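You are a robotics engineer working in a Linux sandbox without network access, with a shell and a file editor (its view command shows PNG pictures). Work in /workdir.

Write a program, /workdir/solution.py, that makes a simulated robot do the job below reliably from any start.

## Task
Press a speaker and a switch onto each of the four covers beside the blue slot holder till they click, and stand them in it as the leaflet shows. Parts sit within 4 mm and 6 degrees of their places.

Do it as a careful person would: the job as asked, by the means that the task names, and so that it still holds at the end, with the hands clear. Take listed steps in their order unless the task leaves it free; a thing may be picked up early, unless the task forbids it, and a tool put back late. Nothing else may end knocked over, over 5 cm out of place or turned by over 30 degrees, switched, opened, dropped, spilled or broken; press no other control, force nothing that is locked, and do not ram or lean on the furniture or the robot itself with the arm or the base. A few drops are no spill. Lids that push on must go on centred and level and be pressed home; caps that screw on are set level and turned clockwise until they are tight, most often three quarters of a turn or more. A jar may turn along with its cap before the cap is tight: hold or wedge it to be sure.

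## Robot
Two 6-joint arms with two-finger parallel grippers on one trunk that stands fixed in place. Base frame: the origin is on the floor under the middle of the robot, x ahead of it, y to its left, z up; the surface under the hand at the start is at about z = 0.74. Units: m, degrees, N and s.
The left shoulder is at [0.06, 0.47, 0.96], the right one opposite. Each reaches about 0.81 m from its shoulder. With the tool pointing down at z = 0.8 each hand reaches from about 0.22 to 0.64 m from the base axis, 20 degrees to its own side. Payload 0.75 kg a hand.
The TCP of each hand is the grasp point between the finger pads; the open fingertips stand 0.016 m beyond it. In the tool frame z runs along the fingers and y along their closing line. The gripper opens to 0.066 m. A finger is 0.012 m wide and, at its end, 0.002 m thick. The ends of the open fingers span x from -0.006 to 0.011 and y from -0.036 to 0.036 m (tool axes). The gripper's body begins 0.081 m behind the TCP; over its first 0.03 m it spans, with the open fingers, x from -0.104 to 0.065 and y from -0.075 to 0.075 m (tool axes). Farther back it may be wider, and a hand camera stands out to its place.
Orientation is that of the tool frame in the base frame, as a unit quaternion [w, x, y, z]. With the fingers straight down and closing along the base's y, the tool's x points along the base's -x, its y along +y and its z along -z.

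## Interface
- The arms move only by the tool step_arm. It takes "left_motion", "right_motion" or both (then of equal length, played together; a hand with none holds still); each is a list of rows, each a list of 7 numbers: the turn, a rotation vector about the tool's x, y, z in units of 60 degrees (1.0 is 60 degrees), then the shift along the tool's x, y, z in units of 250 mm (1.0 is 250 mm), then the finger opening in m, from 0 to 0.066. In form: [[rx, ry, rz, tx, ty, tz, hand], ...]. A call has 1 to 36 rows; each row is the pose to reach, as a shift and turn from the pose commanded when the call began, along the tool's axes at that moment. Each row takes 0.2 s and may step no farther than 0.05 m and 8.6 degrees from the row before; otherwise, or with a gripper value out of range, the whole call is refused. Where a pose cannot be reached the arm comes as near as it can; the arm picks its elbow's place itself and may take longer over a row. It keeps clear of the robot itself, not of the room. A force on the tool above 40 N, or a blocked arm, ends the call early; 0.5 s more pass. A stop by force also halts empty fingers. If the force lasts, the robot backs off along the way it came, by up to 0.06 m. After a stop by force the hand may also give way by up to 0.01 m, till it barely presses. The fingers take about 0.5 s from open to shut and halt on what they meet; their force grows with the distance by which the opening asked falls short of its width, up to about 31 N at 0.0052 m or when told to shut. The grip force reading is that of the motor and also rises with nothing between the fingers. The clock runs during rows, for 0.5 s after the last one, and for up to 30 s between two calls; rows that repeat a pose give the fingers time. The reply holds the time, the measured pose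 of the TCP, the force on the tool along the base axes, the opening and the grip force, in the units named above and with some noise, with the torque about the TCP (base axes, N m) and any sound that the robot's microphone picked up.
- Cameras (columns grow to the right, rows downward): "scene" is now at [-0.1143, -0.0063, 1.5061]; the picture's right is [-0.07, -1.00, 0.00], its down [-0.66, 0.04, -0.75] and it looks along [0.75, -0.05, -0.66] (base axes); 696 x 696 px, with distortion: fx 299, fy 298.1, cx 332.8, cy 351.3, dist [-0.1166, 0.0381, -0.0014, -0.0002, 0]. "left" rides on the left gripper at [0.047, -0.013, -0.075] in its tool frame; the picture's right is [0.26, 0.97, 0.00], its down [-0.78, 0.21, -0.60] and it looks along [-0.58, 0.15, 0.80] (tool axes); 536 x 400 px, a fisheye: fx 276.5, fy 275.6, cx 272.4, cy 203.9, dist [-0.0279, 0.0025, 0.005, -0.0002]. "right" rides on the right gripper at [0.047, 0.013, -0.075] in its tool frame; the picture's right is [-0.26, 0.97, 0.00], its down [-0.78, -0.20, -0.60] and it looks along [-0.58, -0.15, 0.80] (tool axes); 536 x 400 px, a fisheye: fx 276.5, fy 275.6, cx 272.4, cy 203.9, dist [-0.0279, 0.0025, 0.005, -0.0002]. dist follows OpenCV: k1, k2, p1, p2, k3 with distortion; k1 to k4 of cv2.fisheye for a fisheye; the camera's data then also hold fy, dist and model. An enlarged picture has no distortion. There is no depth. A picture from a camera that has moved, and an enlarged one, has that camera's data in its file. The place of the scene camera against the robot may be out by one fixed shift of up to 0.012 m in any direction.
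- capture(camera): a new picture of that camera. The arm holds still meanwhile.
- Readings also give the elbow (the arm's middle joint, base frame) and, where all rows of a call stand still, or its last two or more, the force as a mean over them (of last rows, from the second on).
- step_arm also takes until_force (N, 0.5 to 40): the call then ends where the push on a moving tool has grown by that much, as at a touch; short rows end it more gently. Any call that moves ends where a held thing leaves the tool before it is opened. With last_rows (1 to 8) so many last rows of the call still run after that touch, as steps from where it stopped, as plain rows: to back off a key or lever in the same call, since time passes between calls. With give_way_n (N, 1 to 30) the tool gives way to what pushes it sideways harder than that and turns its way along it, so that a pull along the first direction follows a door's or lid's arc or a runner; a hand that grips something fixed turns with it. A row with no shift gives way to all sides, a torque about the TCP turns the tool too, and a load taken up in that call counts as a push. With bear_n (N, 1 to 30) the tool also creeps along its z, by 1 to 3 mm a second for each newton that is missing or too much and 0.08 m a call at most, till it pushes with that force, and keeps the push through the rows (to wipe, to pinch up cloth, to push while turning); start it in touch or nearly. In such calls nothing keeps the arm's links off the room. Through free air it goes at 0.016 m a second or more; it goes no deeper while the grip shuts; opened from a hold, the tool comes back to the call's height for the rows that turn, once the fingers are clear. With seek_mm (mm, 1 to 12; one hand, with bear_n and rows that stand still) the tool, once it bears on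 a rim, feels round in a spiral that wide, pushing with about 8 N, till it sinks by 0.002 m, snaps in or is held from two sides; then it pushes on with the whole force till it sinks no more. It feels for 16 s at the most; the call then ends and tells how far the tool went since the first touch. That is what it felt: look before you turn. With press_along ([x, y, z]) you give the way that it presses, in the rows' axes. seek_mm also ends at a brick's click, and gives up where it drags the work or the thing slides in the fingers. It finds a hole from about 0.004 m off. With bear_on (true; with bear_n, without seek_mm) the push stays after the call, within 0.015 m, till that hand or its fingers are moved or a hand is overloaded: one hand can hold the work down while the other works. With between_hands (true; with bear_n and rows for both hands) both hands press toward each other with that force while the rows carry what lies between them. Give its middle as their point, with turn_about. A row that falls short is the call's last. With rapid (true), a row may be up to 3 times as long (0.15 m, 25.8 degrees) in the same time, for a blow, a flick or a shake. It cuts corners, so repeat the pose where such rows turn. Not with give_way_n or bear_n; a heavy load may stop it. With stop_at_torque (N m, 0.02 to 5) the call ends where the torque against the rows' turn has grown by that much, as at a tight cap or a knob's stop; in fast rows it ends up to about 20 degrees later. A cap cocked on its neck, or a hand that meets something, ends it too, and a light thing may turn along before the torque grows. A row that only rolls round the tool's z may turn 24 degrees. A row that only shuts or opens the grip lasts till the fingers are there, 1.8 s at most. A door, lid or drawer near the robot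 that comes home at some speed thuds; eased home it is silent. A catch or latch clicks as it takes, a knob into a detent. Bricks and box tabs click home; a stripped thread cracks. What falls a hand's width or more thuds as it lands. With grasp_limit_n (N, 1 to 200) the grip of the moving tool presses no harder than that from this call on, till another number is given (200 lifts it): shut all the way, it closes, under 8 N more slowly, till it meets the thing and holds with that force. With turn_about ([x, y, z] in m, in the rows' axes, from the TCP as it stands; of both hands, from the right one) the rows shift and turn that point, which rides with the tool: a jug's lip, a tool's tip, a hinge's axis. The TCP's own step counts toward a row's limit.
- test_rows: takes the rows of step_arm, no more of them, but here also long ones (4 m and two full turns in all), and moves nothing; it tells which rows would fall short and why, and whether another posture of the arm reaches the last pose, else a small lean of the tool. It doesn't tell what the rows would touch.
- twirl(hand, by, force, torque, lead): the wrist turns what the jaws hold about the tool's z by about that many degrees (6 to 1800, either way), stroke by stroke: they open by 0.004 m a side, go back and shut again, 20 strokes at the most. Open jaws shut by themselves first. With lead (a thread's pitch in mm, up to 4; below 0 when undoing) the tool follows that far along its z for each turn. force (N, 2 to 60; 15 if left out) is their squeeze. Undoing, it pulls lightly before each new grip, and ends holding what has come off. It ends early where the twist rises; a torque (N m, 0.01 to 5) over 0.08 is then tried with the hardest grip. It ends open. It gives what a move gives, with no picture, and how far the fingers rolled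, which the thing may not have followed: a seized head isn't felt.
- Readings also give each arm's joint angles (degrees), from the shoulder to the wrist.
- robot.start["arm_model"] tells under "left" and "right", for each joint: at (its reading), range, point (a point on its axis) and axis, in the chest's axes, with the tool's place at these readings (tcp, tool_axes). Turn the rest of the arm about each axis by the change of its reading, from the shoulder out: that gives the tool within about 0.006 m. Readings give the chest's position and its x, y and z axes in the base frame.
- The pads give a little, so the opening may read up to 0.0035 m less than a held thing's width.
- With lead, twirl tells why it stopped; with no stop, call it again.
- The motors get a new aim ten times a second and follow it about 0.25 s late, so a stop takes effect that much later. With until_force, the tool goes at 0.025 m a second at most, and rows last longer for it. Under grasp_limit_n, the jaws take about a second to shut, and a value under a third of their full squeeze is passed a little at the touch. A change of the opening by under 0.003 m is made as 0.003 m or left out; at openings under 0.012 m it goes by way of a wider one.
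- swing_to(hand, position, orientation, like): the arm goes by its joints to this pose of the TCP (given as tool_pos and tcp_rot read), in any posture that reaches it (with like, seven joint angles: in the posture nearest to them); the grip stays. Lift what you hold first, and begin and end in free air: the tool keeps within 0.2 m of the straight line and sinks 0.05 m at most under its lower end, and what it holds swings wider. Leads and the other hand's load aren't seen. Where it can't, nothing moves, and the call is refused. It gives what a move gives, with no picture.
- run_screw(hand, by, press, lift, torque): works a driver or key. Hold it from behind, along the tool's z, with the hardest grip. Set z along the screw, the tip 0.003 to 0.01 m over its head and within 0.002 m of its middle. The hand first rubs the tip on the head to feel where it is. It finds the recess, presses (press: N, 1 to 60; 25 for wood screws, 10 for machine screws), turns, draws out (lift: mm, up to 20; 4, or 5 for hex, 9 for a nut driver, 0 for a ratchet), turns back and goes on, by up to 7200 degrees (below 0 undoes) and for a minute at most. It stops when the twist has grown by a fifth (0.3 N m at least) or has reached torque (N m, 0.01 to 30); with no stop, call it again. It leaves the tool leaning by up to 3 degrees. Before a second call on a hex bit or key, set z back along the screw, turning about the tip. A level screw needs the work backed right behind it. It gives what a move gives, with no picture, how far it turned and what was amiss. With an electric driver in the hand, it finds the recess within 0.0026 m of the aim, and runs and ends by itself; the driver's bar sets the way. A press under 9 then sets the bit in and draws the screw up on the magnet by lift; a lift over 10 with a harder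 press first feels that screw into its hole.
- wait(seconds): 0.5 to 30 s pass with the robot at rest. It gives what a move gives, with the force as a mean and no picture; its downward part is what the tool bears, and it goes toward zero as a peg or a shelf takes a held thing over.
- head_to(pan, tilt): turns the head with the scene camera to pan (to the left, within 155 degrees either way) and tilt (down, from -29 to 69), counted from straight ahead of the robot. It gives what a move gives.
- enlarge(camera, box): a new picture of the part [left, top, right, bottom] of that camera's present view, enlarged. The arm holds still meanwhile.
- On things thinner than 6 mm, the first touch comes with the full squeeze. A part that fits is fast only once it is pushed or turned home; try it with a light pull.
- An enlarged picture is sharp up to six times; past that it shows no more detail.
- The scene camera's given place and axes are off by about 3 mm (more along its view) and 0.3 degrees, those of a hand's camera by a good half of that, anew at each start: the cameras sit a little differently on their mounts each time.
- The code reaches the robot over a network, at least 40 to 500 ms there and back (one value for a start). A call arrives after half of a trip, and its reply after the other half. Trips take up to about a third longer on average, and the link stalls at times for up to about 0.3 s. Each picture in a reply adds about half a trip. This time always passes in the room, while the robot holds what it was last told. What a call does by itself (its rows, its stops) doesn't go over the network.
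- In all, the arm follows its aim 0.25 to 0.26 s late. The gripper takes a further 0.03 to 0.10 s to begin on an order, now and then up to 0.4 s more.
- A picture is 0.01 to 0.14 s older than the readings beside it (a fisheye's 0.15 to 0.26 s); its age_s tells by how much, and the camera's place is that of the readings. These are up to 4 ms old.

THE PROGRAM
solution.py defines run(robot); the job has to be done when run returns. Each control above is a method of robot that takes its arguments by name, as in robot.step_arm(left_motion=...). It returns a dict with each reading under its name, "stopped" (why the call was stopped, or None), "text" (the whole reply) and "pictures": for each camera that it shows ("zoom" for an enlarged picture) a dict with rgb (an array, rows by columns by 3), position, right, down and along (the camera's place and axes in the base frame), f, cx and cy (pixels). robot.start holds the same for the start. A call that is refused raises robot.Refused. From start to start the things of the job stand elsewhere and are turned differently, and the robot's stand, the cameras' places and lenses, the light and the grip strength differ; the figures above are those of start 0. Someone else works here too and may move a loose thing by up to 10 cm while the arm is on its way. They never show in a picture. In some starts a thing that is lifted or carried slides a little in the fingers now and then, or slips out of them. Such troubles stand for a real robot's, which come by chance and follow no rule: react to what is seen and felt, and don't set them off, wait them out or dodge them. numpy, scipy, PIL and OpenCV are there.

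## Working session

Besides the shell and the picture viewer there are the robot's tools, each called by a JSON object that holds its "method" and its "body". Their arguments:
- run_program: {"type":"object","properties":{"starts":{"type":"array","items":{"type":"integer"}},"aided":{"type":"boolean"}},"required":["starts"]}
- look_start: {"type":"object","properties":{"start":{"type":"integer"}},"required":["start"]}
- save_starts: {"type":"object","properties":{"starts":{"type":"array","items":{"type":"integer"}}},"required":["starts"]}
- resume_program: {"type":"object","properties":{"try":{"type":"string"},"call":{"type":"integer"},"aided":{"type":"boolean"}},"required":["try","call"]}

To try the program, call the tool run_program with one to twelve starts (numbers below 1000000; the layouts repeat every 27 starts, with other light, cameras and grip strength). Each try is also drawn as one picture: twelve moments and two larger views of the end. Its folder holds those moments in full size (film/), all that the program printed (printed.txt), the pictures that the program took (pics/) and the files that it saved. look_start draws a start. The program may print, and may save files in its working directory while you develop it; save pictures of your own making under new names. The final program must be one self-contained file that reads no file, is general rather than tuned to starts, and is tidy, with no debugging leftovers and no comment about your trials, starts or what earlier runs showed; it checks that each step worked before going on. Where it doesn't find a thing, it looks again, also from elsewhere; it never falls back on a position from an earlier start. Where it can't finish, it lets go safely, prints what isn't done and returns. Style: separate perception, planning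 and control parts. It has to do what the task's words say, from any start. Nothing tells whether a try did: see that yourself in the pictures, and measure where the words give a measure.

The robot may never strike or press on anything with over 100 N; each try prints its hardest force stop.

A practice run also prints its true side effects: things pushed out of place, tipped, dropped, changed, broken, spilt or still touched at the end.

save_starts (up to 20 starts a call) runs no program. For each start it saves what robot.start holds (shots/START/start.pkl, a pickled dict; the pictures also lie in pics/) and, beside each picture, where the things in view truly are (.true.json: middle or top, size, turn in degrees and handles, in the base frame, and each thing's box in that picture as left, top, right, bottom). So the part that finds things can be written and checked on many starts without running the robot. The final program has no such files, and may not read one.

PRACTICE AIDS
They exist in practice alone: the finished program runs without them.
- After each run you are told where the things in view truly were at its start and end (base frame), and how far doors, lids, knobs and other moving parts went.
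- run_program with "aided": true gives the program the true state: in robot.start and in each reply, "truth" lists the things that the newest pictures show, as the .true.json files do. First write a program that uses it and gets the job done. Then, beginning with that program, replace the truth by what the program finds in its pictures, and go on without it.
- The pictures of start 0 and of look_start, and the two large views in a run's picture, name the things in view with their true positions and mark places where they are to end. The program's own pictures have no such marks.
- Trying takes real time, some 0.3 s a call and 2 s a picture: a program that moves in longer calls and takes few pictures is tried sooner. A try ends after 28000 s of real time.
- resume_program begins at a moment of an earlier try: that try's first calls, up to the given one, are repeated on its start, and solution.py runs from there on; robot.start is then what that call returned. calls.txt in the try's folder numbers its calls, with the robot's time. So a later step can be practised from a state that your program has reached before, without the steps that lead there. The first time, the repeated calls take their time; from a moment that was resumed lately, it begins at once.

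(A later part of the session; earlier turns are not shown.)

```bash
cd /workdir && cat src/d_finding.py src/d_scene.py
```

```text
# ======================================================================================
# Perception, part 3: finding the things in a picture.
# ======================================================================================

def slack(across, turning, height=0.01, tilt=0.01):
    """How far a thing that lies on the table may be from its guessed pose."""
    return (across, across, height, tilt, tilt, turning)


def levelled(T, eye, z=TABLE):
    """The pose T slid along the line of sight to the height z and laid flat."""
    p = eye + (T[:3, 3] - eye) * (z - eye[2]) / (T[2, 3] - eye[2])
    return flat(p[0], p[1], yaw_of(T), z)


def tint(rgb, a, b):
    return (rgb[..., a] - rgb[..., b]) / (rgb[..., a] + rgb[..., b] + 10)


def off_mat(rgb):
    """1 where a colour is not green or blue, falling to 0 on the mats and the holder."""
    return np.clip((0.22 - tint(rgb, 1, 0)) / 0.12, 0, 1)


def warmth(rgb):
    """How much a colour is that of copper."""
    return np.minimum(tint(rgb, 0, 2) / 1.5, tint(rgb, 0, 1))


def patch(view, T, radius):
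    """The colours within a square about the origin of the pose T."""
    across = np.linspace(-radius, radius, 9)
    return view.rectified(T, across, across).reshape(-1, 3)


class TopView:
    """Pictures laid flat on a level plane; later ones lie over earlier ones."""

    def __init__(self, views, centre, half, z, grain):
        self.grain = grain
        xs, ys = (np.arange(c - h, c + h, grain) for c, h in zip(centre, np.broadcast_to(half, 2)))
        self.points = np.stack(np.broadcast_arrays(xs[None, :], ys[:, None], z), -1)
        self.rgb, self.seen = np.zeros(self.points.shape, np.float32), np.zeros(self.points.shape[:2], bool)
        for view in views:
            seen = view.shows(self.points.reshape(-1, 3)).reshape(self.seen.shape)
            self.rgb[seen] = view.rectified(shift(z=z), xs, ys)[seen]
            self.seen |= seen

    def rectangles(self, inside, outside, half, count):
        """The best places for a rectangle filled with the `inside` map and bordered by the `outside` map."""
        inside, outside = (np.where(self.seen, m, 0.5).astype(np.float32) for m in (inside, outside))
        across = self.grain * np.arange(-(n := int((np.hypot(*half) + 12) / self.grain)), n + 1)
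        grid = np.stack(np.meshgrid(across, across), -1)
        yaws, scores = np.arange(0, 180, 4), []
        for yaw in yaws:
            beyond = (np.abs(grid @ turn(z=yaw)[:2, :2]) - half).max(-1)
            masks = (beyond < 0, (beyond < 0) & (beyond > -10), (beyond > 0) & (beyond < 10))
            scores.append(sum(cv2.filter2D(m, -1, np.float32(mask / mask.sum()), borderType=cv2.BORDER_CONSTANT)
                              for m, mask in zip((inside, inside, outside), masks)) / 3)
        best, which, found = np.max(scores, 0), np.argmax(scores, 0), []
        for _ in range(count):
            at = np.unravel_index(best.argmax(), best.shape)
            found.append((float(best[at]), flat(*self.points[at][:2], yaws[which[at]])))
            best[np.linalg.norm(self.points - self.points[at], axis=-1) < 1.6 * min(half)] = 0
        return found


def reaches(view, point, widest):
    """Shrinking widths of edge searches in pixels, the first one `widest` mm at that point."""
    first = max(3.0, widest * view.f[0] / np.linalg.norm(point - view.eye))
    return np.geomspace(first, 2.0, 3 + int(np.log2(first)))


def spun(T, angles, axis=UP, centre=(0, 0, 0)):
    """The pose T turned by each of the angles about an axis through a centre, both in its own frame."""
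    return [T @ shift(*centre) @ pose(rot(a * np.asarray(axis))) @ inv(shift(*centre)) for a in angles]


def locate(view, model, guesses, room, reach, grain, channel=colour):
    """Fits a model that may lie `reach` mm from one of the guesses; `grain` is in mm."""
    edges = EdgeMap(view, grain * view.f[0] / np.linalg.norm(guesses[0][:3, 3] - view.eye), channel)
    _, T, guess = max(((*edges.slide(model, guess, reach), guess) for guess in guesses), key=lambda found: found[0])
    sight = inv(guess)[:3, :3] @ (T[:3, 3] - view.eye)
    along = np.square(room[:3])
    back = apply(inv(guess), T[:3, 3]) @ (sight / along) / (sight @ (sight / along))
    T = shift(*back * (view.eye - T[:3, 3])) @ T
    return Fit([view], model, T, room, reaches(view, T[:3, 3], 3 * grain))


def battery_end_shows(view, T):
    """How plainly the battery terminals and the switch's slot lie where this pose has them."""
    spots = [brightness(patch(view, T @ shift(*p), 3.5)) for p in COVER_TERMINALS]
    return (np.mean([np.log((s.max() + 5) / (np.median(s) + 5)) for s in spots])
            + np.max(1 - off_mat(patch(view, T @ shift(*COVER_SLOT, 1), 3))) / 2)


def find_covers(view, centre, half, count, tilt=0.3):
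    top = TopView([view], centre, half, TABLE + PLATE, 3.0)
    bare = off_mat(top.rgb)
    value = brightness(top.rgb)[..., 0]
    mat = np.median(value[top.seen & (bare < 0.5)]) if (top.seen & (bare < 0.5)).any() else 100
    found = []
    for score, T in top.rectangles(bare * np.clip(2.6 - 1.5 * value / mat, 0, 1), 1 - bare, COVER_HALF, count):
        if score > 0.68:
            fits = [Fit([view], lying_cover, T @ turn(z=a), slack(8, 4, 8, tilt), reaches(view, T[:3, 3], 9))
                    for a in (0, 180)]
            fit = max(fits, key=lambda f: battery_end_shows(view, f.T))
            if fit.share > 0.5 and fit.hits > 40:
                found.append(fit)
    return found


def find_holder(view):
    """Finds the blue holder by its white label."""
    blue = np.uint8((tint(view.rgb, 2, 1) > 0.15) & (tint(view.rgb, 2, 0) > 0.25))
    count, labels, stats, middles = cv2.connectedComponentsWithStats(blue)
    if count < 2:
        return None
    biggest = 1 + stats[1:, cv2.CC_STAT_AREA].argmax()
    hull = cv2.fillConvexPoly(np.zeros_like(blue), cv2.convexHull(cv2.findNonZero(np.uint8(labels == biggest))), 1)
    white = np.uint8(hull & (view.rgb[..., 0] > 0.8 * np.median(view.rgb[labels == biggest][:, 2])))
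    count, labels, stats, _ = cv2.connectedComponentsWithStats(white)
    if count < 2:
        return None
    label = view.on_level(np.argwhere(labels == 1 + stats[1:, cv2.CC_STAT_AREA].argmax())[:, ::-1], TABLE + HOLDER_TOP)
    along = np.linalg.svd(label - label.mean(0), full_matrices=False)[2][0]
    T = flat(*label.mean(0)[:2], np.degrees(np.arctan2(along[1], along[0])))
    if apply(inv(T), view.on_level(middles[biggest], TABLE + 20))[1] < 0:
        T = T @ turn(z=180)
    return fit_holder(view, T @ shift(y=-HOLDER_LABEL[1]), slack(5, 4, 8, 0.3), 8)


def fit_holder(view, guess, room, reach):
    rough = locate(view, holder_outline, spun(guess, (-3, 0, 3)), room, reach, 1.5, blueness)
    fit = Fit([view], HOLDER, rough.T, room, (2, 2))
    return fit if rough.share > 0.5 and fit.share > 0.45 else None


def fit_cover(view, guess, room, reach):
    fit = locate(view, lying_cover, spun(guess, range(-9, 10, 3)), room, reach, 1.5, greenness)
    return fit if fit.share > (0.55 if alike(fit.T, guess, (4, 2)) else 0.68) and fit.hits > 40 else None


def find_boards(view, centre, half):
    top = TopView([view], centre, half, TABLE + BOARD_TOP, 2.0)
    bare, value = off_mat(top.rgb), brightness(top.rgb)[..., 0]
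    white = bare * np.clip(4 * value / np.percentile(value[top.seen], 97) - 1.8, 0, 1)
    fits = [Fit([view], BOARD, T @ turn(z=a), slack(4, 3), reaches(view, T[:3, 3], 4))
            for score, T in top.rectangles(white, 1 - bare, BOARD_HALF, 2) if score > 0.65 for a in (0, 180)]
    return [fit for fit in sorted(fits, key=lambda f: f.hits)[-1:] if fit.share > 0.3]


def turned_to_tab(view, T):
    """The pose T of a speaker, turned to where the picture shows its copper tab."""
    angles = np.arange(0, 360, 4)
    ring = np.array([[apply(T @ turn(z=a), SPEAKER_TAB + (x, y, 0)) for x in (-3.5, -2, 2, 3.5) for y in (-0.6, 0.6)]
                     for a in angles])
    redness = tint(view.colours(view.pixels(ring)), 0, 1).mean(1)
    return T @ turn(z=angles[gaussian_filter1d(redness, 2, mode="wrap").argmax()])


def fit_speaker(view, guess, room, reach):
    T = turned_to_tab(view, locate(view, speaker, [guess], room, reach, 0.4).T)
    fit = Fit([view], speaker, T, room, reaches(view, T[:3, 3], 1.2))
    return fit if fit.share > 0.3 else None


def fit_switch(view, guesses, room, reach):
    fit = locate(view, switch, guesses, room, reach, 0.4)
    return fit if fit.share > 0.36 and fit.hits > 25 else None


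def fit_raised_cover(view, T, kinds, axis, centre):
    """A cover with these parts that may have slid across its y from the pose T, and turned about an axis."""
    model = functools.partial(raised_cover, kinds=kinds)
    poses = np.array([turned @ shift(x, 0, z) for turned in spun(T, np.arange(-21, 22, 1.5), axis, centre)
                      for x in np.arange(-12, 13, 1.5) for z in np.arange(-6, 7, 1.5)])
    edges = EdgeMap(view, 1.5 * view.f[0] / np.linalg.norm(T[:3, 3] - view.eye), strongest_colour)
    guesses = unlike(poses[np.argsort(-edges.agreement(model, T, poses))[:200]], 4, (3.5, 3.5))
    fit = max((Fit([view], model, guess, (3, 1.5, 2, 1.5, 3, 1.5), (8, 5, 3, 2, 2)) for guess in [T] + guesses),
              key=lambda fit: fit.hits)
    return fit if fit.share > 0.45 and fit.hits > 30 else None


def fit_seated_parts(view, T):
    """The pose of a cover near the pose T, as its speaker and switch show it from afar."""
    fit = locate(view, seated_parts, [T], (3, 3, 1, 0.5, 0.5, 1), 12, 0.8)
    return fit if fit.share > 0.3 else None


def crossing(eyes, points):
    """The point nearest to the lines of sight from the eyes through the points."""
    across = [np.eye(3) - np.outer(d, d) for d in unit(np.array(points) - eyes)]
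    return np.linalg.solve(sum(across), sum(m @ eye for m, eye in zip(across, eyes)))


def knob_shows(views, T):
    """How plainly the black knob lies where this pose of a switch has it, and not at its slot's other end."""
    evidence = 0.0
    for view in views:
        ends = []
        for side in (1, -1):
            points = SWITCH_KNOB * (1, side, 1) + 0.9 * (2 * Shape.CORNERS - 1)
            seen = ~np.any([s.hides(apply(inv(T), view.eye), points) for s in SWITCH.solids[:3]], 0)
            rgb = view.colours(view.pixels(apply(T, points)))
            pallor = np.log(rgb.max(1) + 10) + 4 * np.abs(tint(rgb, 1, 0))
            ends.append((pallor @ seen / max(seen.sum(), 1), seen.mean()))
        evidence += (ends[1][0] - ends[0][0]) * min(ends[0][1], ends[1][1])
    return evidence


class SwitchFinder:
    def __init__(self):
        self.templates = Templates(switch, SWITCH_MIDDLE, 16, 0.6)

    def find(self, views, point, reach):
        """The switch within `reach` mm of the point, however it lies, from two views."""
        eyes = np.array([view.eye for view in views])
        maps = [EdgeMap(view, 0.5 * view.f[0] / np.linalg.norm(point - view.eye)) for view in views]
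        guesses = []
        for view in views:
            for T in self.templates.search(view, point, reach, 30):
                (a, A), (b, B) = (edges.slide(switch, T, 1 if edges.view is view else 5) for edges in maps)
                middle = crossing(eyes, [apply(A, SWITCH_MIDDLE), apply(B, SWITCH_MIDDLE)])
                guesses.append((a + b, shift(*middle - apply(T, SWITCH_MIDDLE)) @ T))
        guesses.sort(key=lambda guess: -guess[0])
        best = self.best(views, [T for _, T in guesses[:6]])
        best = self.best(views, spun(best.T, (-20, -10, 0, 10, 20), (0, 1, 0), SWITCH_MIDDLE))
        return self.refine(views, max((best.T, best.T @ turn(z=180)), key=lambda T: knob_shows(views, T)))

    def best(self, views, guesses):
        return max((self.refine(views, T) for T in guesses), key=lambda fit: fit.share * fit.hits ** 0.5)

    @staticmethod
    def refine(views, guess):
        per_mm = views[0].f[0] / np.linalg.norm(guess[:3, 3] - views[0].eye)
        widths = np.r_[1.3, 1.0, 0.7, 0.5, 0.35, 0.3] * per_mm
        return Fit(views, switch, guess, (2, 2, 2, 12, 12, 12), widths, 0.3 * per_mm)


# ======================================================================================
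# Perception, part 4: the table as a whole.
# ======================================================================================

class Thing:
    def __init__(self, kind, T):
        self.kind, self.T, self.bears = kind, T, set()

    @property
    def at(self):
        return self.T[:3, 3]

    def hulls(self):
        return [apply(self.T, hull) for hull in HULLS[self.kind]]


class Relief:
    """The height over the table of what lies on it, on a grid of 1 mm."""

    def __init__(self, origin, heights, beyond=100.0):
        self.origin, self.heights, self.beyond = origin, heights, beyond

    def cells(self, points):
        return np.int32(np.round(points[..., :2] - self.origin))

    def add(self, things):
        for hull in sorted((hull for thing in things for hull in thing.hulls()), key=lambda hull: hull[:, 2].max()):
            low, high = np.maximum(self.cells(hull.min(0)), 0), np.maximum(self.cells(hull.max(0)) + 1, 0)
            part = self.heights[low[1]:high[1], low[0]:high[0]]
            if part.size:
                mask = cv2.fillConvexPoly(np.zeros(part.shape, np.uint8), cv2.convexHull(self.cells(hull) - low), 1)
                np.maximum(part, mask * np.float32(hull[:, 2].max() - TABLE), out=part)
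        return self

    def at(self, points):
        x, y = np.moveaxis(self.cells(points), -1, 0)
        rows, columns = self.heights.shape
        heights = self.heights[np.clip(y, 0, rows - 1), np.clip(x, 0, columns - 1)]
        return np.where((y < 0) | (y >= rows), np.maximum(heights, self.beyond), heights)

    def clearance(self, points):
        return (points[..., 2] - TABLE - self.at(points)).min(-1)

    def widened(self, by):
        return Relief(self.origin, cv2.dilate(self.heights, disc(by)))

    def landing(self, eye, point, height):
        """Where the line of sight through the point comes down to `height` over what lies there."""
        line = eye + (point - eye) * ((np.arange(TABLE + 30, TABLE, -0.5) - eye[2]) / (point[2] - eye[2]))[:, None]
        return line[np.argmax(line[:, 2] <= TABLE + self.at(line) + height)]


def disc(radius):
    return cv2.getStructuringElement(cv2.MORPH_ELLIPSE, (2 * radius + 1, 2 * radius + 1))


def magnet_spots(whiteness):
    """How much whiter each spot of a top view is than all of a speaker's rim around it."""
    rim = [np.roll(whiteness, np.int32(np.round(p[1::-1])), (0, 1)) for p in circle((1.5, 0, 0), 9.3, 16)[0]]
    return cv2.GaussianBlur(whiteness, (0, 0), 3) - np.max(rim, 0)


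class Scene:
    """The things on the table, from a wide picture of the covers and a closer one of the parts board."""
    CLUTTER = 25.0

    def __init__(self, wide, close, holder, standing):
        self.eye = close.eye
        self.fixed = [Thing("holder", holder)] + [Thing("cover", holder @ T) for T in STANDS[:standing]]
        centre = apply(holder, (220, -60, 0))
        self.covers = [Thing("cover", levelled(fit.T, wide.eye)) for fit in find_covers(wide, centre, 340, 7)]
        self.boards = [Thing("board", fit.T) for fit in find_boards(close, apply(holder, (0, -180, 0)), 220)]
        top = self.from_above([wide, close])
        self.origin = top.points[0, 0, :2]
        self.green = np.uint8(top.seen & (off_mat(cv2.GaussianBlur(top.rgb, (0, 0), 1)) < 0.5))
        behind_edge = np.maximum.accumulate(cv2.morphologyEx(self.green, cv2.MORPH_OPEN, disc(2)), 1)
        self.table = cv2.morphologyEx(behind_edge, cv2.MORPH_CLOSE, disc(6)) > 0
        self.speakers, self.switches = self.find_parts(close, top)
        self.clutter = self.find_clutter(top)

    def from_above(self, views):
        return TopView(views, self.fixed[0].at[:2] + (-70, -150), (310, 450), TABLE + 8, 1.0)

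    def add_view(self, view, point):
        """Adds the things that a picture from elsewhere shows round a point."""
        def add(known, found, apart):
            known += [new for new in found if all(np.linalg.norm(new.at - old.at) > apart for old in known)]

        add(self.covers, [Thing("cover", levelled(fit.T, view.eye)) for fit in find_covers(view, point, 200, 4)], 60)
        top = self.from_above([view])
        for known, found in zip((self.speakers, self.switches), self.find_parts(view, top)):
            add(known, found, 15)
        self.clutter = self.find_clutter(top)

    @property
    def things(self):
        return self.fixed + self.covers + self.boards + self.speakers + self.switches

    def parts(self, kind):
        return self.speakers if kind == "speaker" else self.switches

    def claim(self, kinds):
        """Counts parts of these kinds that lie on a cover's seats as its own; gives the covers with the first."""
        for kind, cover in itertools.product(kinds, self.covers):
            for part in list(self.parts(kind)):
                if np.linalg.norm(apply(inv(cover.T @ SEATS[kind]), part.at)[:2]) < 14:
                    self.parts(kind).remove(part)
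                    cover.bears.add(kind)
        return [cover for cover in self.covers if cover.bears.issuperset(kinds[:1])]

    def relief(self, *without):
        return Relief(self.origin, self.clutter.copy()).add([t for t in self.things if t not in without])

    def free_room(self, *without, overhang=0):
        """How far each place on the mat is from the nearest thing or edge, laid out like a relief."""
        free = (self.relief(*without).heights == 0) & (self.table | np.roll(self.table, -overhang, 1))
        distances = cv2.distanceTransform(np.pad(np.uint8(free)[1:-1, 1:-1], 1), cv2.DIST_L2, 5)
        return Relief(self.origin, distances, 0.0)

    def bare(self, things):
        return Relief(self.origin, np.zeros(self.table.shape, np.float32)).add(things)

    def white(self, view):
        """The colour of white in a picture."""
        spots = [board.T @ shift(x, -10, BOARD_TOP) for board in self.boards for x in (-66, -36, 0, 36, 66)]
        whites = [np.percentile(patch(view, T, 8), 70, axis=0) for T in spots if view.shows(T[None, :3, 3])[0]]
        return np.median(whites, 0) if whites else np.percentile(view.rgb, 98, axis=(0, 1))

    def find_parts(self, view, top):
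        """Speakers show as a bright magnet in a dark green ring, and switches by their copper."""
        ground, eye = self.bare(self.covers + self.boards), view.eye
        rgb = cv2.GaussianBlur(top.rgb, (0, 0), 1) * np.float32(200 / self.white(view))
        magnets = magnet_spots(rgb.min(-1) / 200)
        peaks = (magnets == cv2.dilate(magnets, disc(10))) & (magnets > 0.2) & self.table
        spots = [ground.landing(eye, p, SPEAKER_HEIGHT) for p in top.points[peaks] if self.in_the_open(p, eye)]
        speakers = [Thing("speaker", turned_to_tab(view, shift(*p - SPEAKER_HEIGHT * UP))) for p in spots]
        copper = np.uint8((warmth(rgb + 25) > 0.02) & self.table & ~(cv2.dilate(np.uint8(peaks), disc(15)) > 0))
        count, labels, stats, _ = cv2.connectedComponentsWithStats(cv2.morphologyEx(copper, cv2.MORPH_CLOSE, disc(2)))
        glints = [top.points[labels == k].mean(0) for k in range(1, count)
                  if stats[k, cv2.CC_STAT_AREA] >= 40 and stats[k, 2:4].max() <= 45]
        filled = Relief(self.origin, cv2.morphologyEx(ground.heights, cv2.MORPH_CLOSE, disc(3)))
        glints = [filled.landing(eye, p, 5.0) for p in glints if self.in_the_open(p, eye)]
        return speakers, [Thing("glint", shift(*p)) for p in glints]

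    def in_the_open(self, point, eye):
        """Whether a point of the top view lies short of the leaflets and isn't hidden by the holder's load."""
        holder = self.fixed[0].T
        standing = [Solid.box((-70, -75, -5), (70, 80, 25)).placed(thing.T) for thing in self.fixed[1:]]
        x, y, _ = apply(inv(holder), point)
        return -240 < x < 420 and y < (190 if x > 80 else -92) and not any(s.hides(eye, point) for s in standing)

    def find_clutter(self, top):
        """Heights assumed for all that is neither mat nor a known thing, the leaflets behind included."""
        known = np.zeros_like(self.green)
        for hull in (hull for thing in self.things for hull in thing.hulls()):
            seen_at = self.eye + (hull - self.eye) * (TABLE + 8 - self.eye[2]) / (hull[:, 2:] - self.eye[2])
            cv2.fillConvexPoly(known, cv2.convexHull(np.int32(np.vstack([hull, seen_at])[:, :2] - self.origin)), 1)
        unknown = np.uint8(self.table & (self.green == 0) & (cv2.dilate(known, disc(6)) == 0))
        heights = self.CLUTTER * np.float32(cv2.morphologyEx(unknown, cv2.MORPH_OPEN, disc(5)))
        heights[apply(inv(self.fixed[0].T), top.points)[..., 1] > 228] = 300
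        return heights
```

```bash
cd /workdir && cat src/e_arm.py src/f_calibration.py
```

```text
# ======================================================================================
# Control: one arm with its gripper and camera. Poses are true ones, not those of the readings.
# ======================================================================================

class Trouble(Exception):
    """A step did not work."""


class Stopped(Trouble):
    """A move was ended early by the robot."""


OPEN = 66.0
REST = np.array([0.0, -14.0, 124.0, 0.0, 70.0, 0.0])
STIFFNESS = np.array([43.0, 284.0, 284.0, 10.4, 37.0, 10.4])     # of the joints, N m per radian


class Arm:
    def __init__(self, robot, side):
        self.robot, self.side = robot, side
        self.sign = 1 if side == "left" else -1
        self.chain = Chain(robot.start["arm_model"][side], robot.start["chest position"])
        self.shoulder = self.chain.shoulder
        self.offsets, self.base = np.zeros(6), np.eye(4)
        self.held, self.grasp, self.snapped = None, None, False
        self.read(robot.start)
        self.lens = View(robot.start["pictures"][side])
        self.mount = inv(self.tool) @ self.lens.T
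        self.command, self.asked_opening = self.q.copy(), self.opening
        self.heading = np.zeros(6)

    # ---- readings

    def read(self, reply):
        """Takes in a reply; the tool's pose in it sharpens the rounded joint angles."""
        def value(name):
            return np.array(reply[f"{self.side}_{name}"], float)

        q, T = value("joint angles")[Chain.USED], pose(from_quaternion(value("tcp_rot")), 1000 * value("tool_pos"))
        reached, J = self.chain.jacobian(q)
        error = np.r_[T[:3, 3] - reached[:3, 3], rotvec(T[:3, :3] @ reached[:3, :3].T)]
        self.q = q + np.linalg.solve(J.T @ J + 4 * np.eye(6), J.T @ error)
        self.opening = 1000 * float(value("opening"))
        self.force = value("mean force" if f"{self.side}_mean force" in reply else "ft_force")
        self.snapped |= "snap" in str(reply.get("heard"))

    def place(self, q):
        return self.base @ self.chain.forward(q + self.offsets)

    @property
    def tool(self):
        return self.place(self.q)

    @property
    def load(self):
        """The pose of the thing held."""
        return self.tool @ inv(self.grasp)

    @property
    def parked(self):
        return np.abs(self.q - REST).max() < 3

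    def bearing(self, point):
        return np.degrees(np.arctan2(point[1] - self.shoulder[1], point[0] - self.shoulder[0]))

    def look(self, point, span):
        """An enlarged picture, about `span` mm wide at that point."""
        self.lens.T = self.tool @ self.mount
        size = np.array(self.lens.rgb.shape[1::-1])
        half = min(self.lens.f[0] * span / 2 / np.linalg.norm(point - self.lens.eye), size[1] / 2)
        middle = np.clip(self.lens.pixels(np.asarray(point, float)), half, size - half)
        box = [int(a) for a in np.r_[middle - half, middle + half]]
        view = View(self.robot.enlarge(camera=self.side, box=box)["pictures"]["zoom"])
        view.T = self.tool @ self.mount
        view.screens = [solid.grown(0.5).placed(self.tool) for solid in finger_solids(self.opening)]
        return view

    # ---- kinematics

    def solve(self, T, near):
        q = self.chain.inverse(inv(self.base) @ T, near + self.offsets)
        return None if q is None else q - self.offsets

    def posture(self, T):
        """The joint angles for a pose, well away from a straight elbow or wrist; None if there are none."""
        q = self.chain.posture(inv(self.base) @ T)
        if q is None or q[2] < 30 or q[4] < 15 or abs(q[3]) > 150 or self.chain.room(q - self.offsets) < 4:
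            return None
        return q - self.offsets

    def line(self, T, q, pace):
        """Joint angles along the straight line from the posture q to the pose T."""
        start, path = self.place(q), []
        distance, angle = gap(start, T)
        for t in easing(max(distance / pace, angle * 3 / pace)):
            q = self.solve(blend(start, T, t), q)
            if q is None or self.chain.room(q) < 1:
                raise Trouble(f"the {self.side} arm cannot reach {T[:3, 3].round()}")
            path.append(q)
        return path

    def sweep(self, goal, q, pace):
        """Joint angles evenly from the posture q to the posture `goal`."""
        distance = gap(self.place(q), self.place(goal))[0]
        return [q + t * (goal - q) for t in easing(max(distance / pace, np.abs(goal - q).max() * 3 / pace))]

    @staticmethod
    def play_of(q):
        """How far the command must lie from a joint to move it backward and forward."""
        return (np.array([-0.12, -1.85 - 0.023 * q[1], -0.7, -0.1, -0.1, -0.05]),
                np.array([0.14, -0.25, 0.0, 0.1, 0.1, 0.05]))

    # ---- moves

    def call(self, control, **arguments):
        try:
            reply = control(**arguments)
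        except self.robot.Refused as refusal:
            raise Trouble(f"{self.side} arm: {refusal}") from None
        self.read(reply)
        return reply

    def send(self, commands, **options):
        """Plays joint commands as rows."""
        fine = [self.command]
        for command in commands:
            distance, angle = gap(self.chain.forward(fine[-1]), self.chain.forward(command))
            fine += list(np.linspace(fine[-1], command, 2 + int(max(distance / 110, angle / 20)))[1:])
        for first in range(1, len(fine), 36):
            origin = inv(self.chain.forward(self.command))
            poses = [origin @ self.chain.forward(c) for c in fine[first:first + 36]]
            rows = [[float(a) for a in np.r_[rotvec(T) / 60, T[:3, 3] / 250, self.asked_opening / 1000]] for T in poses]
            rapid = (np.array([gap(a, b) for a, b in zip([np.eye(4)] + poses, poses)]) > (48, 8.3)).any()
            reply = self.call(self.robot.step_arm, **{f"{self.side}_motion": rows}, rapid=bool(rapid), **options)
            self.command = fine[first:first + 36][-1]
            if reply["stopped"]:
                self.command = self.q.copy()
                raise Stopped(f"{self.side} arm: {reply['stopped']}")

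    def lead(self, path):
        """Commands that make the joints follow a path in spite of their friction."""
        commands, command, before = [], self.command, self.q
        for k, q in enumerate(path):
            low, high = self.play_of(q)
            way = np.sign(q - before) * (np.abs(q - before) > 0.01)
            ahead = np.where(way > 0, high, low)
            taken_up = np.where(way != 0, before + ahead, command)
            if k == 0 and np.abs(taken_up - command).max() > 0.8:
                commands.append(taken_up)
            command, before = np.where(way != 0, q + ahead, command), q
            self.heading = np.where(way != 0, way, self.heading)
            commands.append(command)
        return commands

    def follow(self, path):
        self.send(self.lead(path))

    def move(self, *poses, pace=35):
        """Along straight lines through the poses, `pace` mm a row at most."""
        path = [self.q]
        for T in poses:
            path += self.line(T, path[-1], pace)
        self.follow(path[1:])

    def travel(self, postures, pace=50):
        """By the joints through the postures."""
        path = [self.q]
        for q in postures:
            if np.abs(q - path[-1]).max() > 0.2:
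                path += self.sweep(q, path[-1], pace)
        self.follow(path[1:])

    def swing(self, q):
        """To a posture by the robot's own joint move, which also makes the commanded pose known."""
        command = q + np.mean(self.play_of(q), 0)
        aimed = self.chain.forward(command)
        self.call(self.robot.swing_to, hand=self.side, position=[float(a) for a in aimed[:3, 3] / 1000],
                  orientation=to_quaternion(aimed), like=[float(a) for a in np.insert(q, 2, 0)])
        self.command, self.heading = command, np.zeros(6)

    def inner_command(self):
        """The joint command that the robot holds: its wrist settles a little off the turn asked."""
        aimed, command = self.chain.forward(self.command)[:3, 3], np.r_[self.command[:3], self.q[3:]]
        for _ in range(2):
            T, J = self.chain.jacobian(command)
            command[:3] += np.linalg.solve(J[:3, :3], aimed - T[:3, 3])
        return command

    def nudge(self, goal, point=TIP):
        """A short shift, with no turn asked, that brings a point of the tool to the goal."""
        inner = self.inner_command()
        low, high = self.play_of(self.q)
        lag = inner - self.q
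        low = np.where((self.heading < 0) & (lag < low + 0.3) | (lag < low), lag, low)
        high = np.where((self.heading > 0) & (lag > high - 0.3) | (lag > high), lag, high)
        low[3:] = high[3:] = 0
        rates = np.linalg.inv(self.chain.jacobian(inner)[1])[:, :3]

        def outcome(by):
            return np.clip(self.q, inner + rates @ by - high, inner + rates @ by - low)

        wanted = goal - apply(self.tool, point)
        by = least_squares(lambda by: np.r_[apply(self.place(outcome(by)), point) - goal, 0.03 * (by - wanted)],
                           wanted, x_scale=5.0).x
        start, before = self.chain.forward(self.command), self.q
        count = 1 + int(np.linalg.norm(by) / 3)
        self.send([self.chain.inverse(shift(*by * (k + 1) / count) @ start, self.command) for k in range(count)])
        self.heading = np.where(np.abs(self.q - before) > 0.03, np.sign(self.q - before), self.heading)

    def creep(self, goal, way, tolerance, point=TIP, stride=2.2, touch=4.0):
        """Brings a point of the tool to the goal along `way`, in short steps; False where it meets something."""
        free = self.force @ way
        for _ in range(int(max(0, (goal - apply(self.tool, point)) @ way) / stride) + 3):
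            error = goal - apply(self.tool, point)
            ahead = error @ way
            if ahead < tolerance and np.linalg.norm(error - ahead * way) < tolerance * (1 if ahead > 0 else 2):
                break
            self.nudge(goal - way * (ahead - np.clip(ahead, 0, stride)), point)
            if free - self.force @ way > touch:
                return False
        return True

    def approach(self, T, start, tolerance=0.3, point=TIP, way=None):
        """Comes to a pose along the fingers, creeping over the last `start` mm."""
        way = T[:3, 2] if way is None else way
        self.move(shift(*(-start * way)) @ T, pace=20)
        return self.creep(apply(T, point), way, tolerance, point)

    def drag(self, T, force):
        """Along a straight line to the pose, bearing down with that force by way of the joints' softness."""
        commands = self.lead([self.q] + self.line(T, self.q, 10))
        self.send([c + np.degrees(np.degrees(-force * self.chain.jacobian(c)[1][2]) / 1000 / STIFFNESS)
                   for c in commands])

    def press_home(self, force, width):
        """Presses down while feeling round for the seat, `width` mm at most; tells whether something snapped."""
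        self.snapped = False
        along = [float(a) for a in -self.chain.forward(self.command)[2, :3]]
        try:
            self.send([self.command] * 3, bear_n=force, seek_mm=width, press_along=along)
        except Stopped:
            pass
        self.command, self.heading = self.q.copy(), np.zeros(6)
        return self.snapped

    def grip(self, opening, limit=200):
        self.asked_opening = opening
        self.send([self.command], grasp_limit_n=limit)

    def let_go(self, opening):
        self.held = None
        self.grip(opening)


def easing(rows):
    """Fractions of a way that takes about so many rows at full pace, with a gentle start and end."""
    count = int(np.ceil(rows))
    if rows < 0.15:
        return np.ones(1)
    speeds = np.r_[0.4, np.ones(count), 0.45, 0.12]
    return np.cumsum(speeds) / speeds.sum()


class Head:
    """The camera on the robot's head, set once to look at the table."""

    def __init__(self, robot):
        self.robot, self.shift = robot, np.eye(4)
        robot.head_to(pan=0, tilt=52)
        self.whole = View(robot.capture(camera="scene")["pictures"]["scene"])

    def look(self, point, span):
        """An enlarged picture, about `span` mm wide at that point."""
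        middle = self.whole.pixels(np.asarray(point, float))
        half = self.whole.f[0] * span / 2 / np.linalg.norm(point - self.whole.eye)
        box = [int(a) for a in np.r_[middle - half, middle + half]]
        view = View(self.robot.enlarge(camera="scene", box=box)["pictures"]["zoom"])
        view.T = self.shift @ view.T
        return view


# ======================================================================================
# Perception, part 5: where the hands and their cameras truly are.
# ======================================================================================

def calibrate_mount(arm):
    """Finds the camera's place on the hand from a picture of the fingertips."""
    view = arm.look(apply(arm.tool, TIP - (0, 0, 8)), 80)
    view.screens = []
    fit = Fit([view], fingers(arm.opening), arm.tool, (3, 3, 3, 0.1, 0.1, 0.1), reaches(view, arm.tool[:3, 3], 5))
    if fit.share < 0.6:
        return False
    arm.mount = inv(fit.T) @ view.T
    return True


class Calibration:
    """Estimates the arms' joint offsets, and the places of marks on the table, from sightings of the marks."""
    SPREAD = np.array([0.6, 0.6, 0.6, 0.12, 0.12, 0.12])
    LIKELY = np.array([1, 1, 1, 3, 3, 2, 3, 3, 3, 0.5, 0.5, 0.5])

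    def __init__(self, arms, marks):
        self.arms, self.first, self.marks = arms, list(marks), list(marks)
        self.sightings = []
        self.values = np.zeros(12 * len(arms) + 3 * len(marks) + 2)

    def count(self, arm):
        return sum(sighting[0] is arm for sighting in self.sightings)

    def sight(self, arm, view, mark):
        """Takes in a picture of a mark: the holder (0) or a cover. An arm's first one may be far off."""
        T = self.marks[mark]
        if self.count(arm) or not mark:
            fit = (fit_cover if mark else fit_holder)(view, T, slack(10, 3, 10, 3), 30)
        else:
            fits = [fit for fit in find_covers(view, T[:3, 3], 150, 2, tilt=4) if alike(fit.T, T, (50, 15))]
            fit = min(fits, key=lambda fit: gap(fit.T, T)[0], default=None)
        if fit:
            weights = np.linalg.inv(np.linalg.cholesky(fit.covariance + np.diag(self.SPREAD ** 2)))
            self.sightings.append((arm, arm.q.copy(), mark, inv(fit.T) @ view.T @ inv(arm.mount), weights))
            self.solve()

    def adopt(self, values):
        for arm, own in zip(self.arms, values[:12 * len(self.arms)].reshape(-1, 12)):
            centre = shift(400, 0, TABLE)
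            arm.offsets, arm.base = own[:6], centre @ step(own[6:]) @ inv(centre)
        self.scene_shift = shift(*values[-2:])
        self.marks = [self.scene_shift @ T @ flat(*own, 0)
                      for T, own in zip(self.first, values[12 * len(self.arms):-2].reshape(-1, 3))]

    def misfits(self):
        return np.array([weights @ unstep(seen @ inv(arm.place(q)) @ self.marks[mark])
                         for arm, q, mark, seen, weights in self.sightings]).reshape(-1, 6)

    def solve(self):
        likely = np.r_[np.tile(self.LIKELY, len(self.arms)), np.tile([2.5, 2.5, 0.4], len(self.marks)), 10, 10]

        def errors(values):
            self.adopt(values)
            return np.r_[(self.misfits() * trust).ravel(), values / likely]

        trust = 1.0
        for _ in range(4):
            e = errors(self.values)
            J = np.stack([(errors(self.values + 1e-3 * d) - e) * 1e3 for d in np.eye(len(likely))], 1)
            self.values = self.values - np.linalg.lstsq(J, e, rcond=None)[0]
            self.adopt(self.values)
            trust = 1 / np.sqrt(1 + (self.misfits() ** 2).sum(1, keepdims=True) / 25)
```

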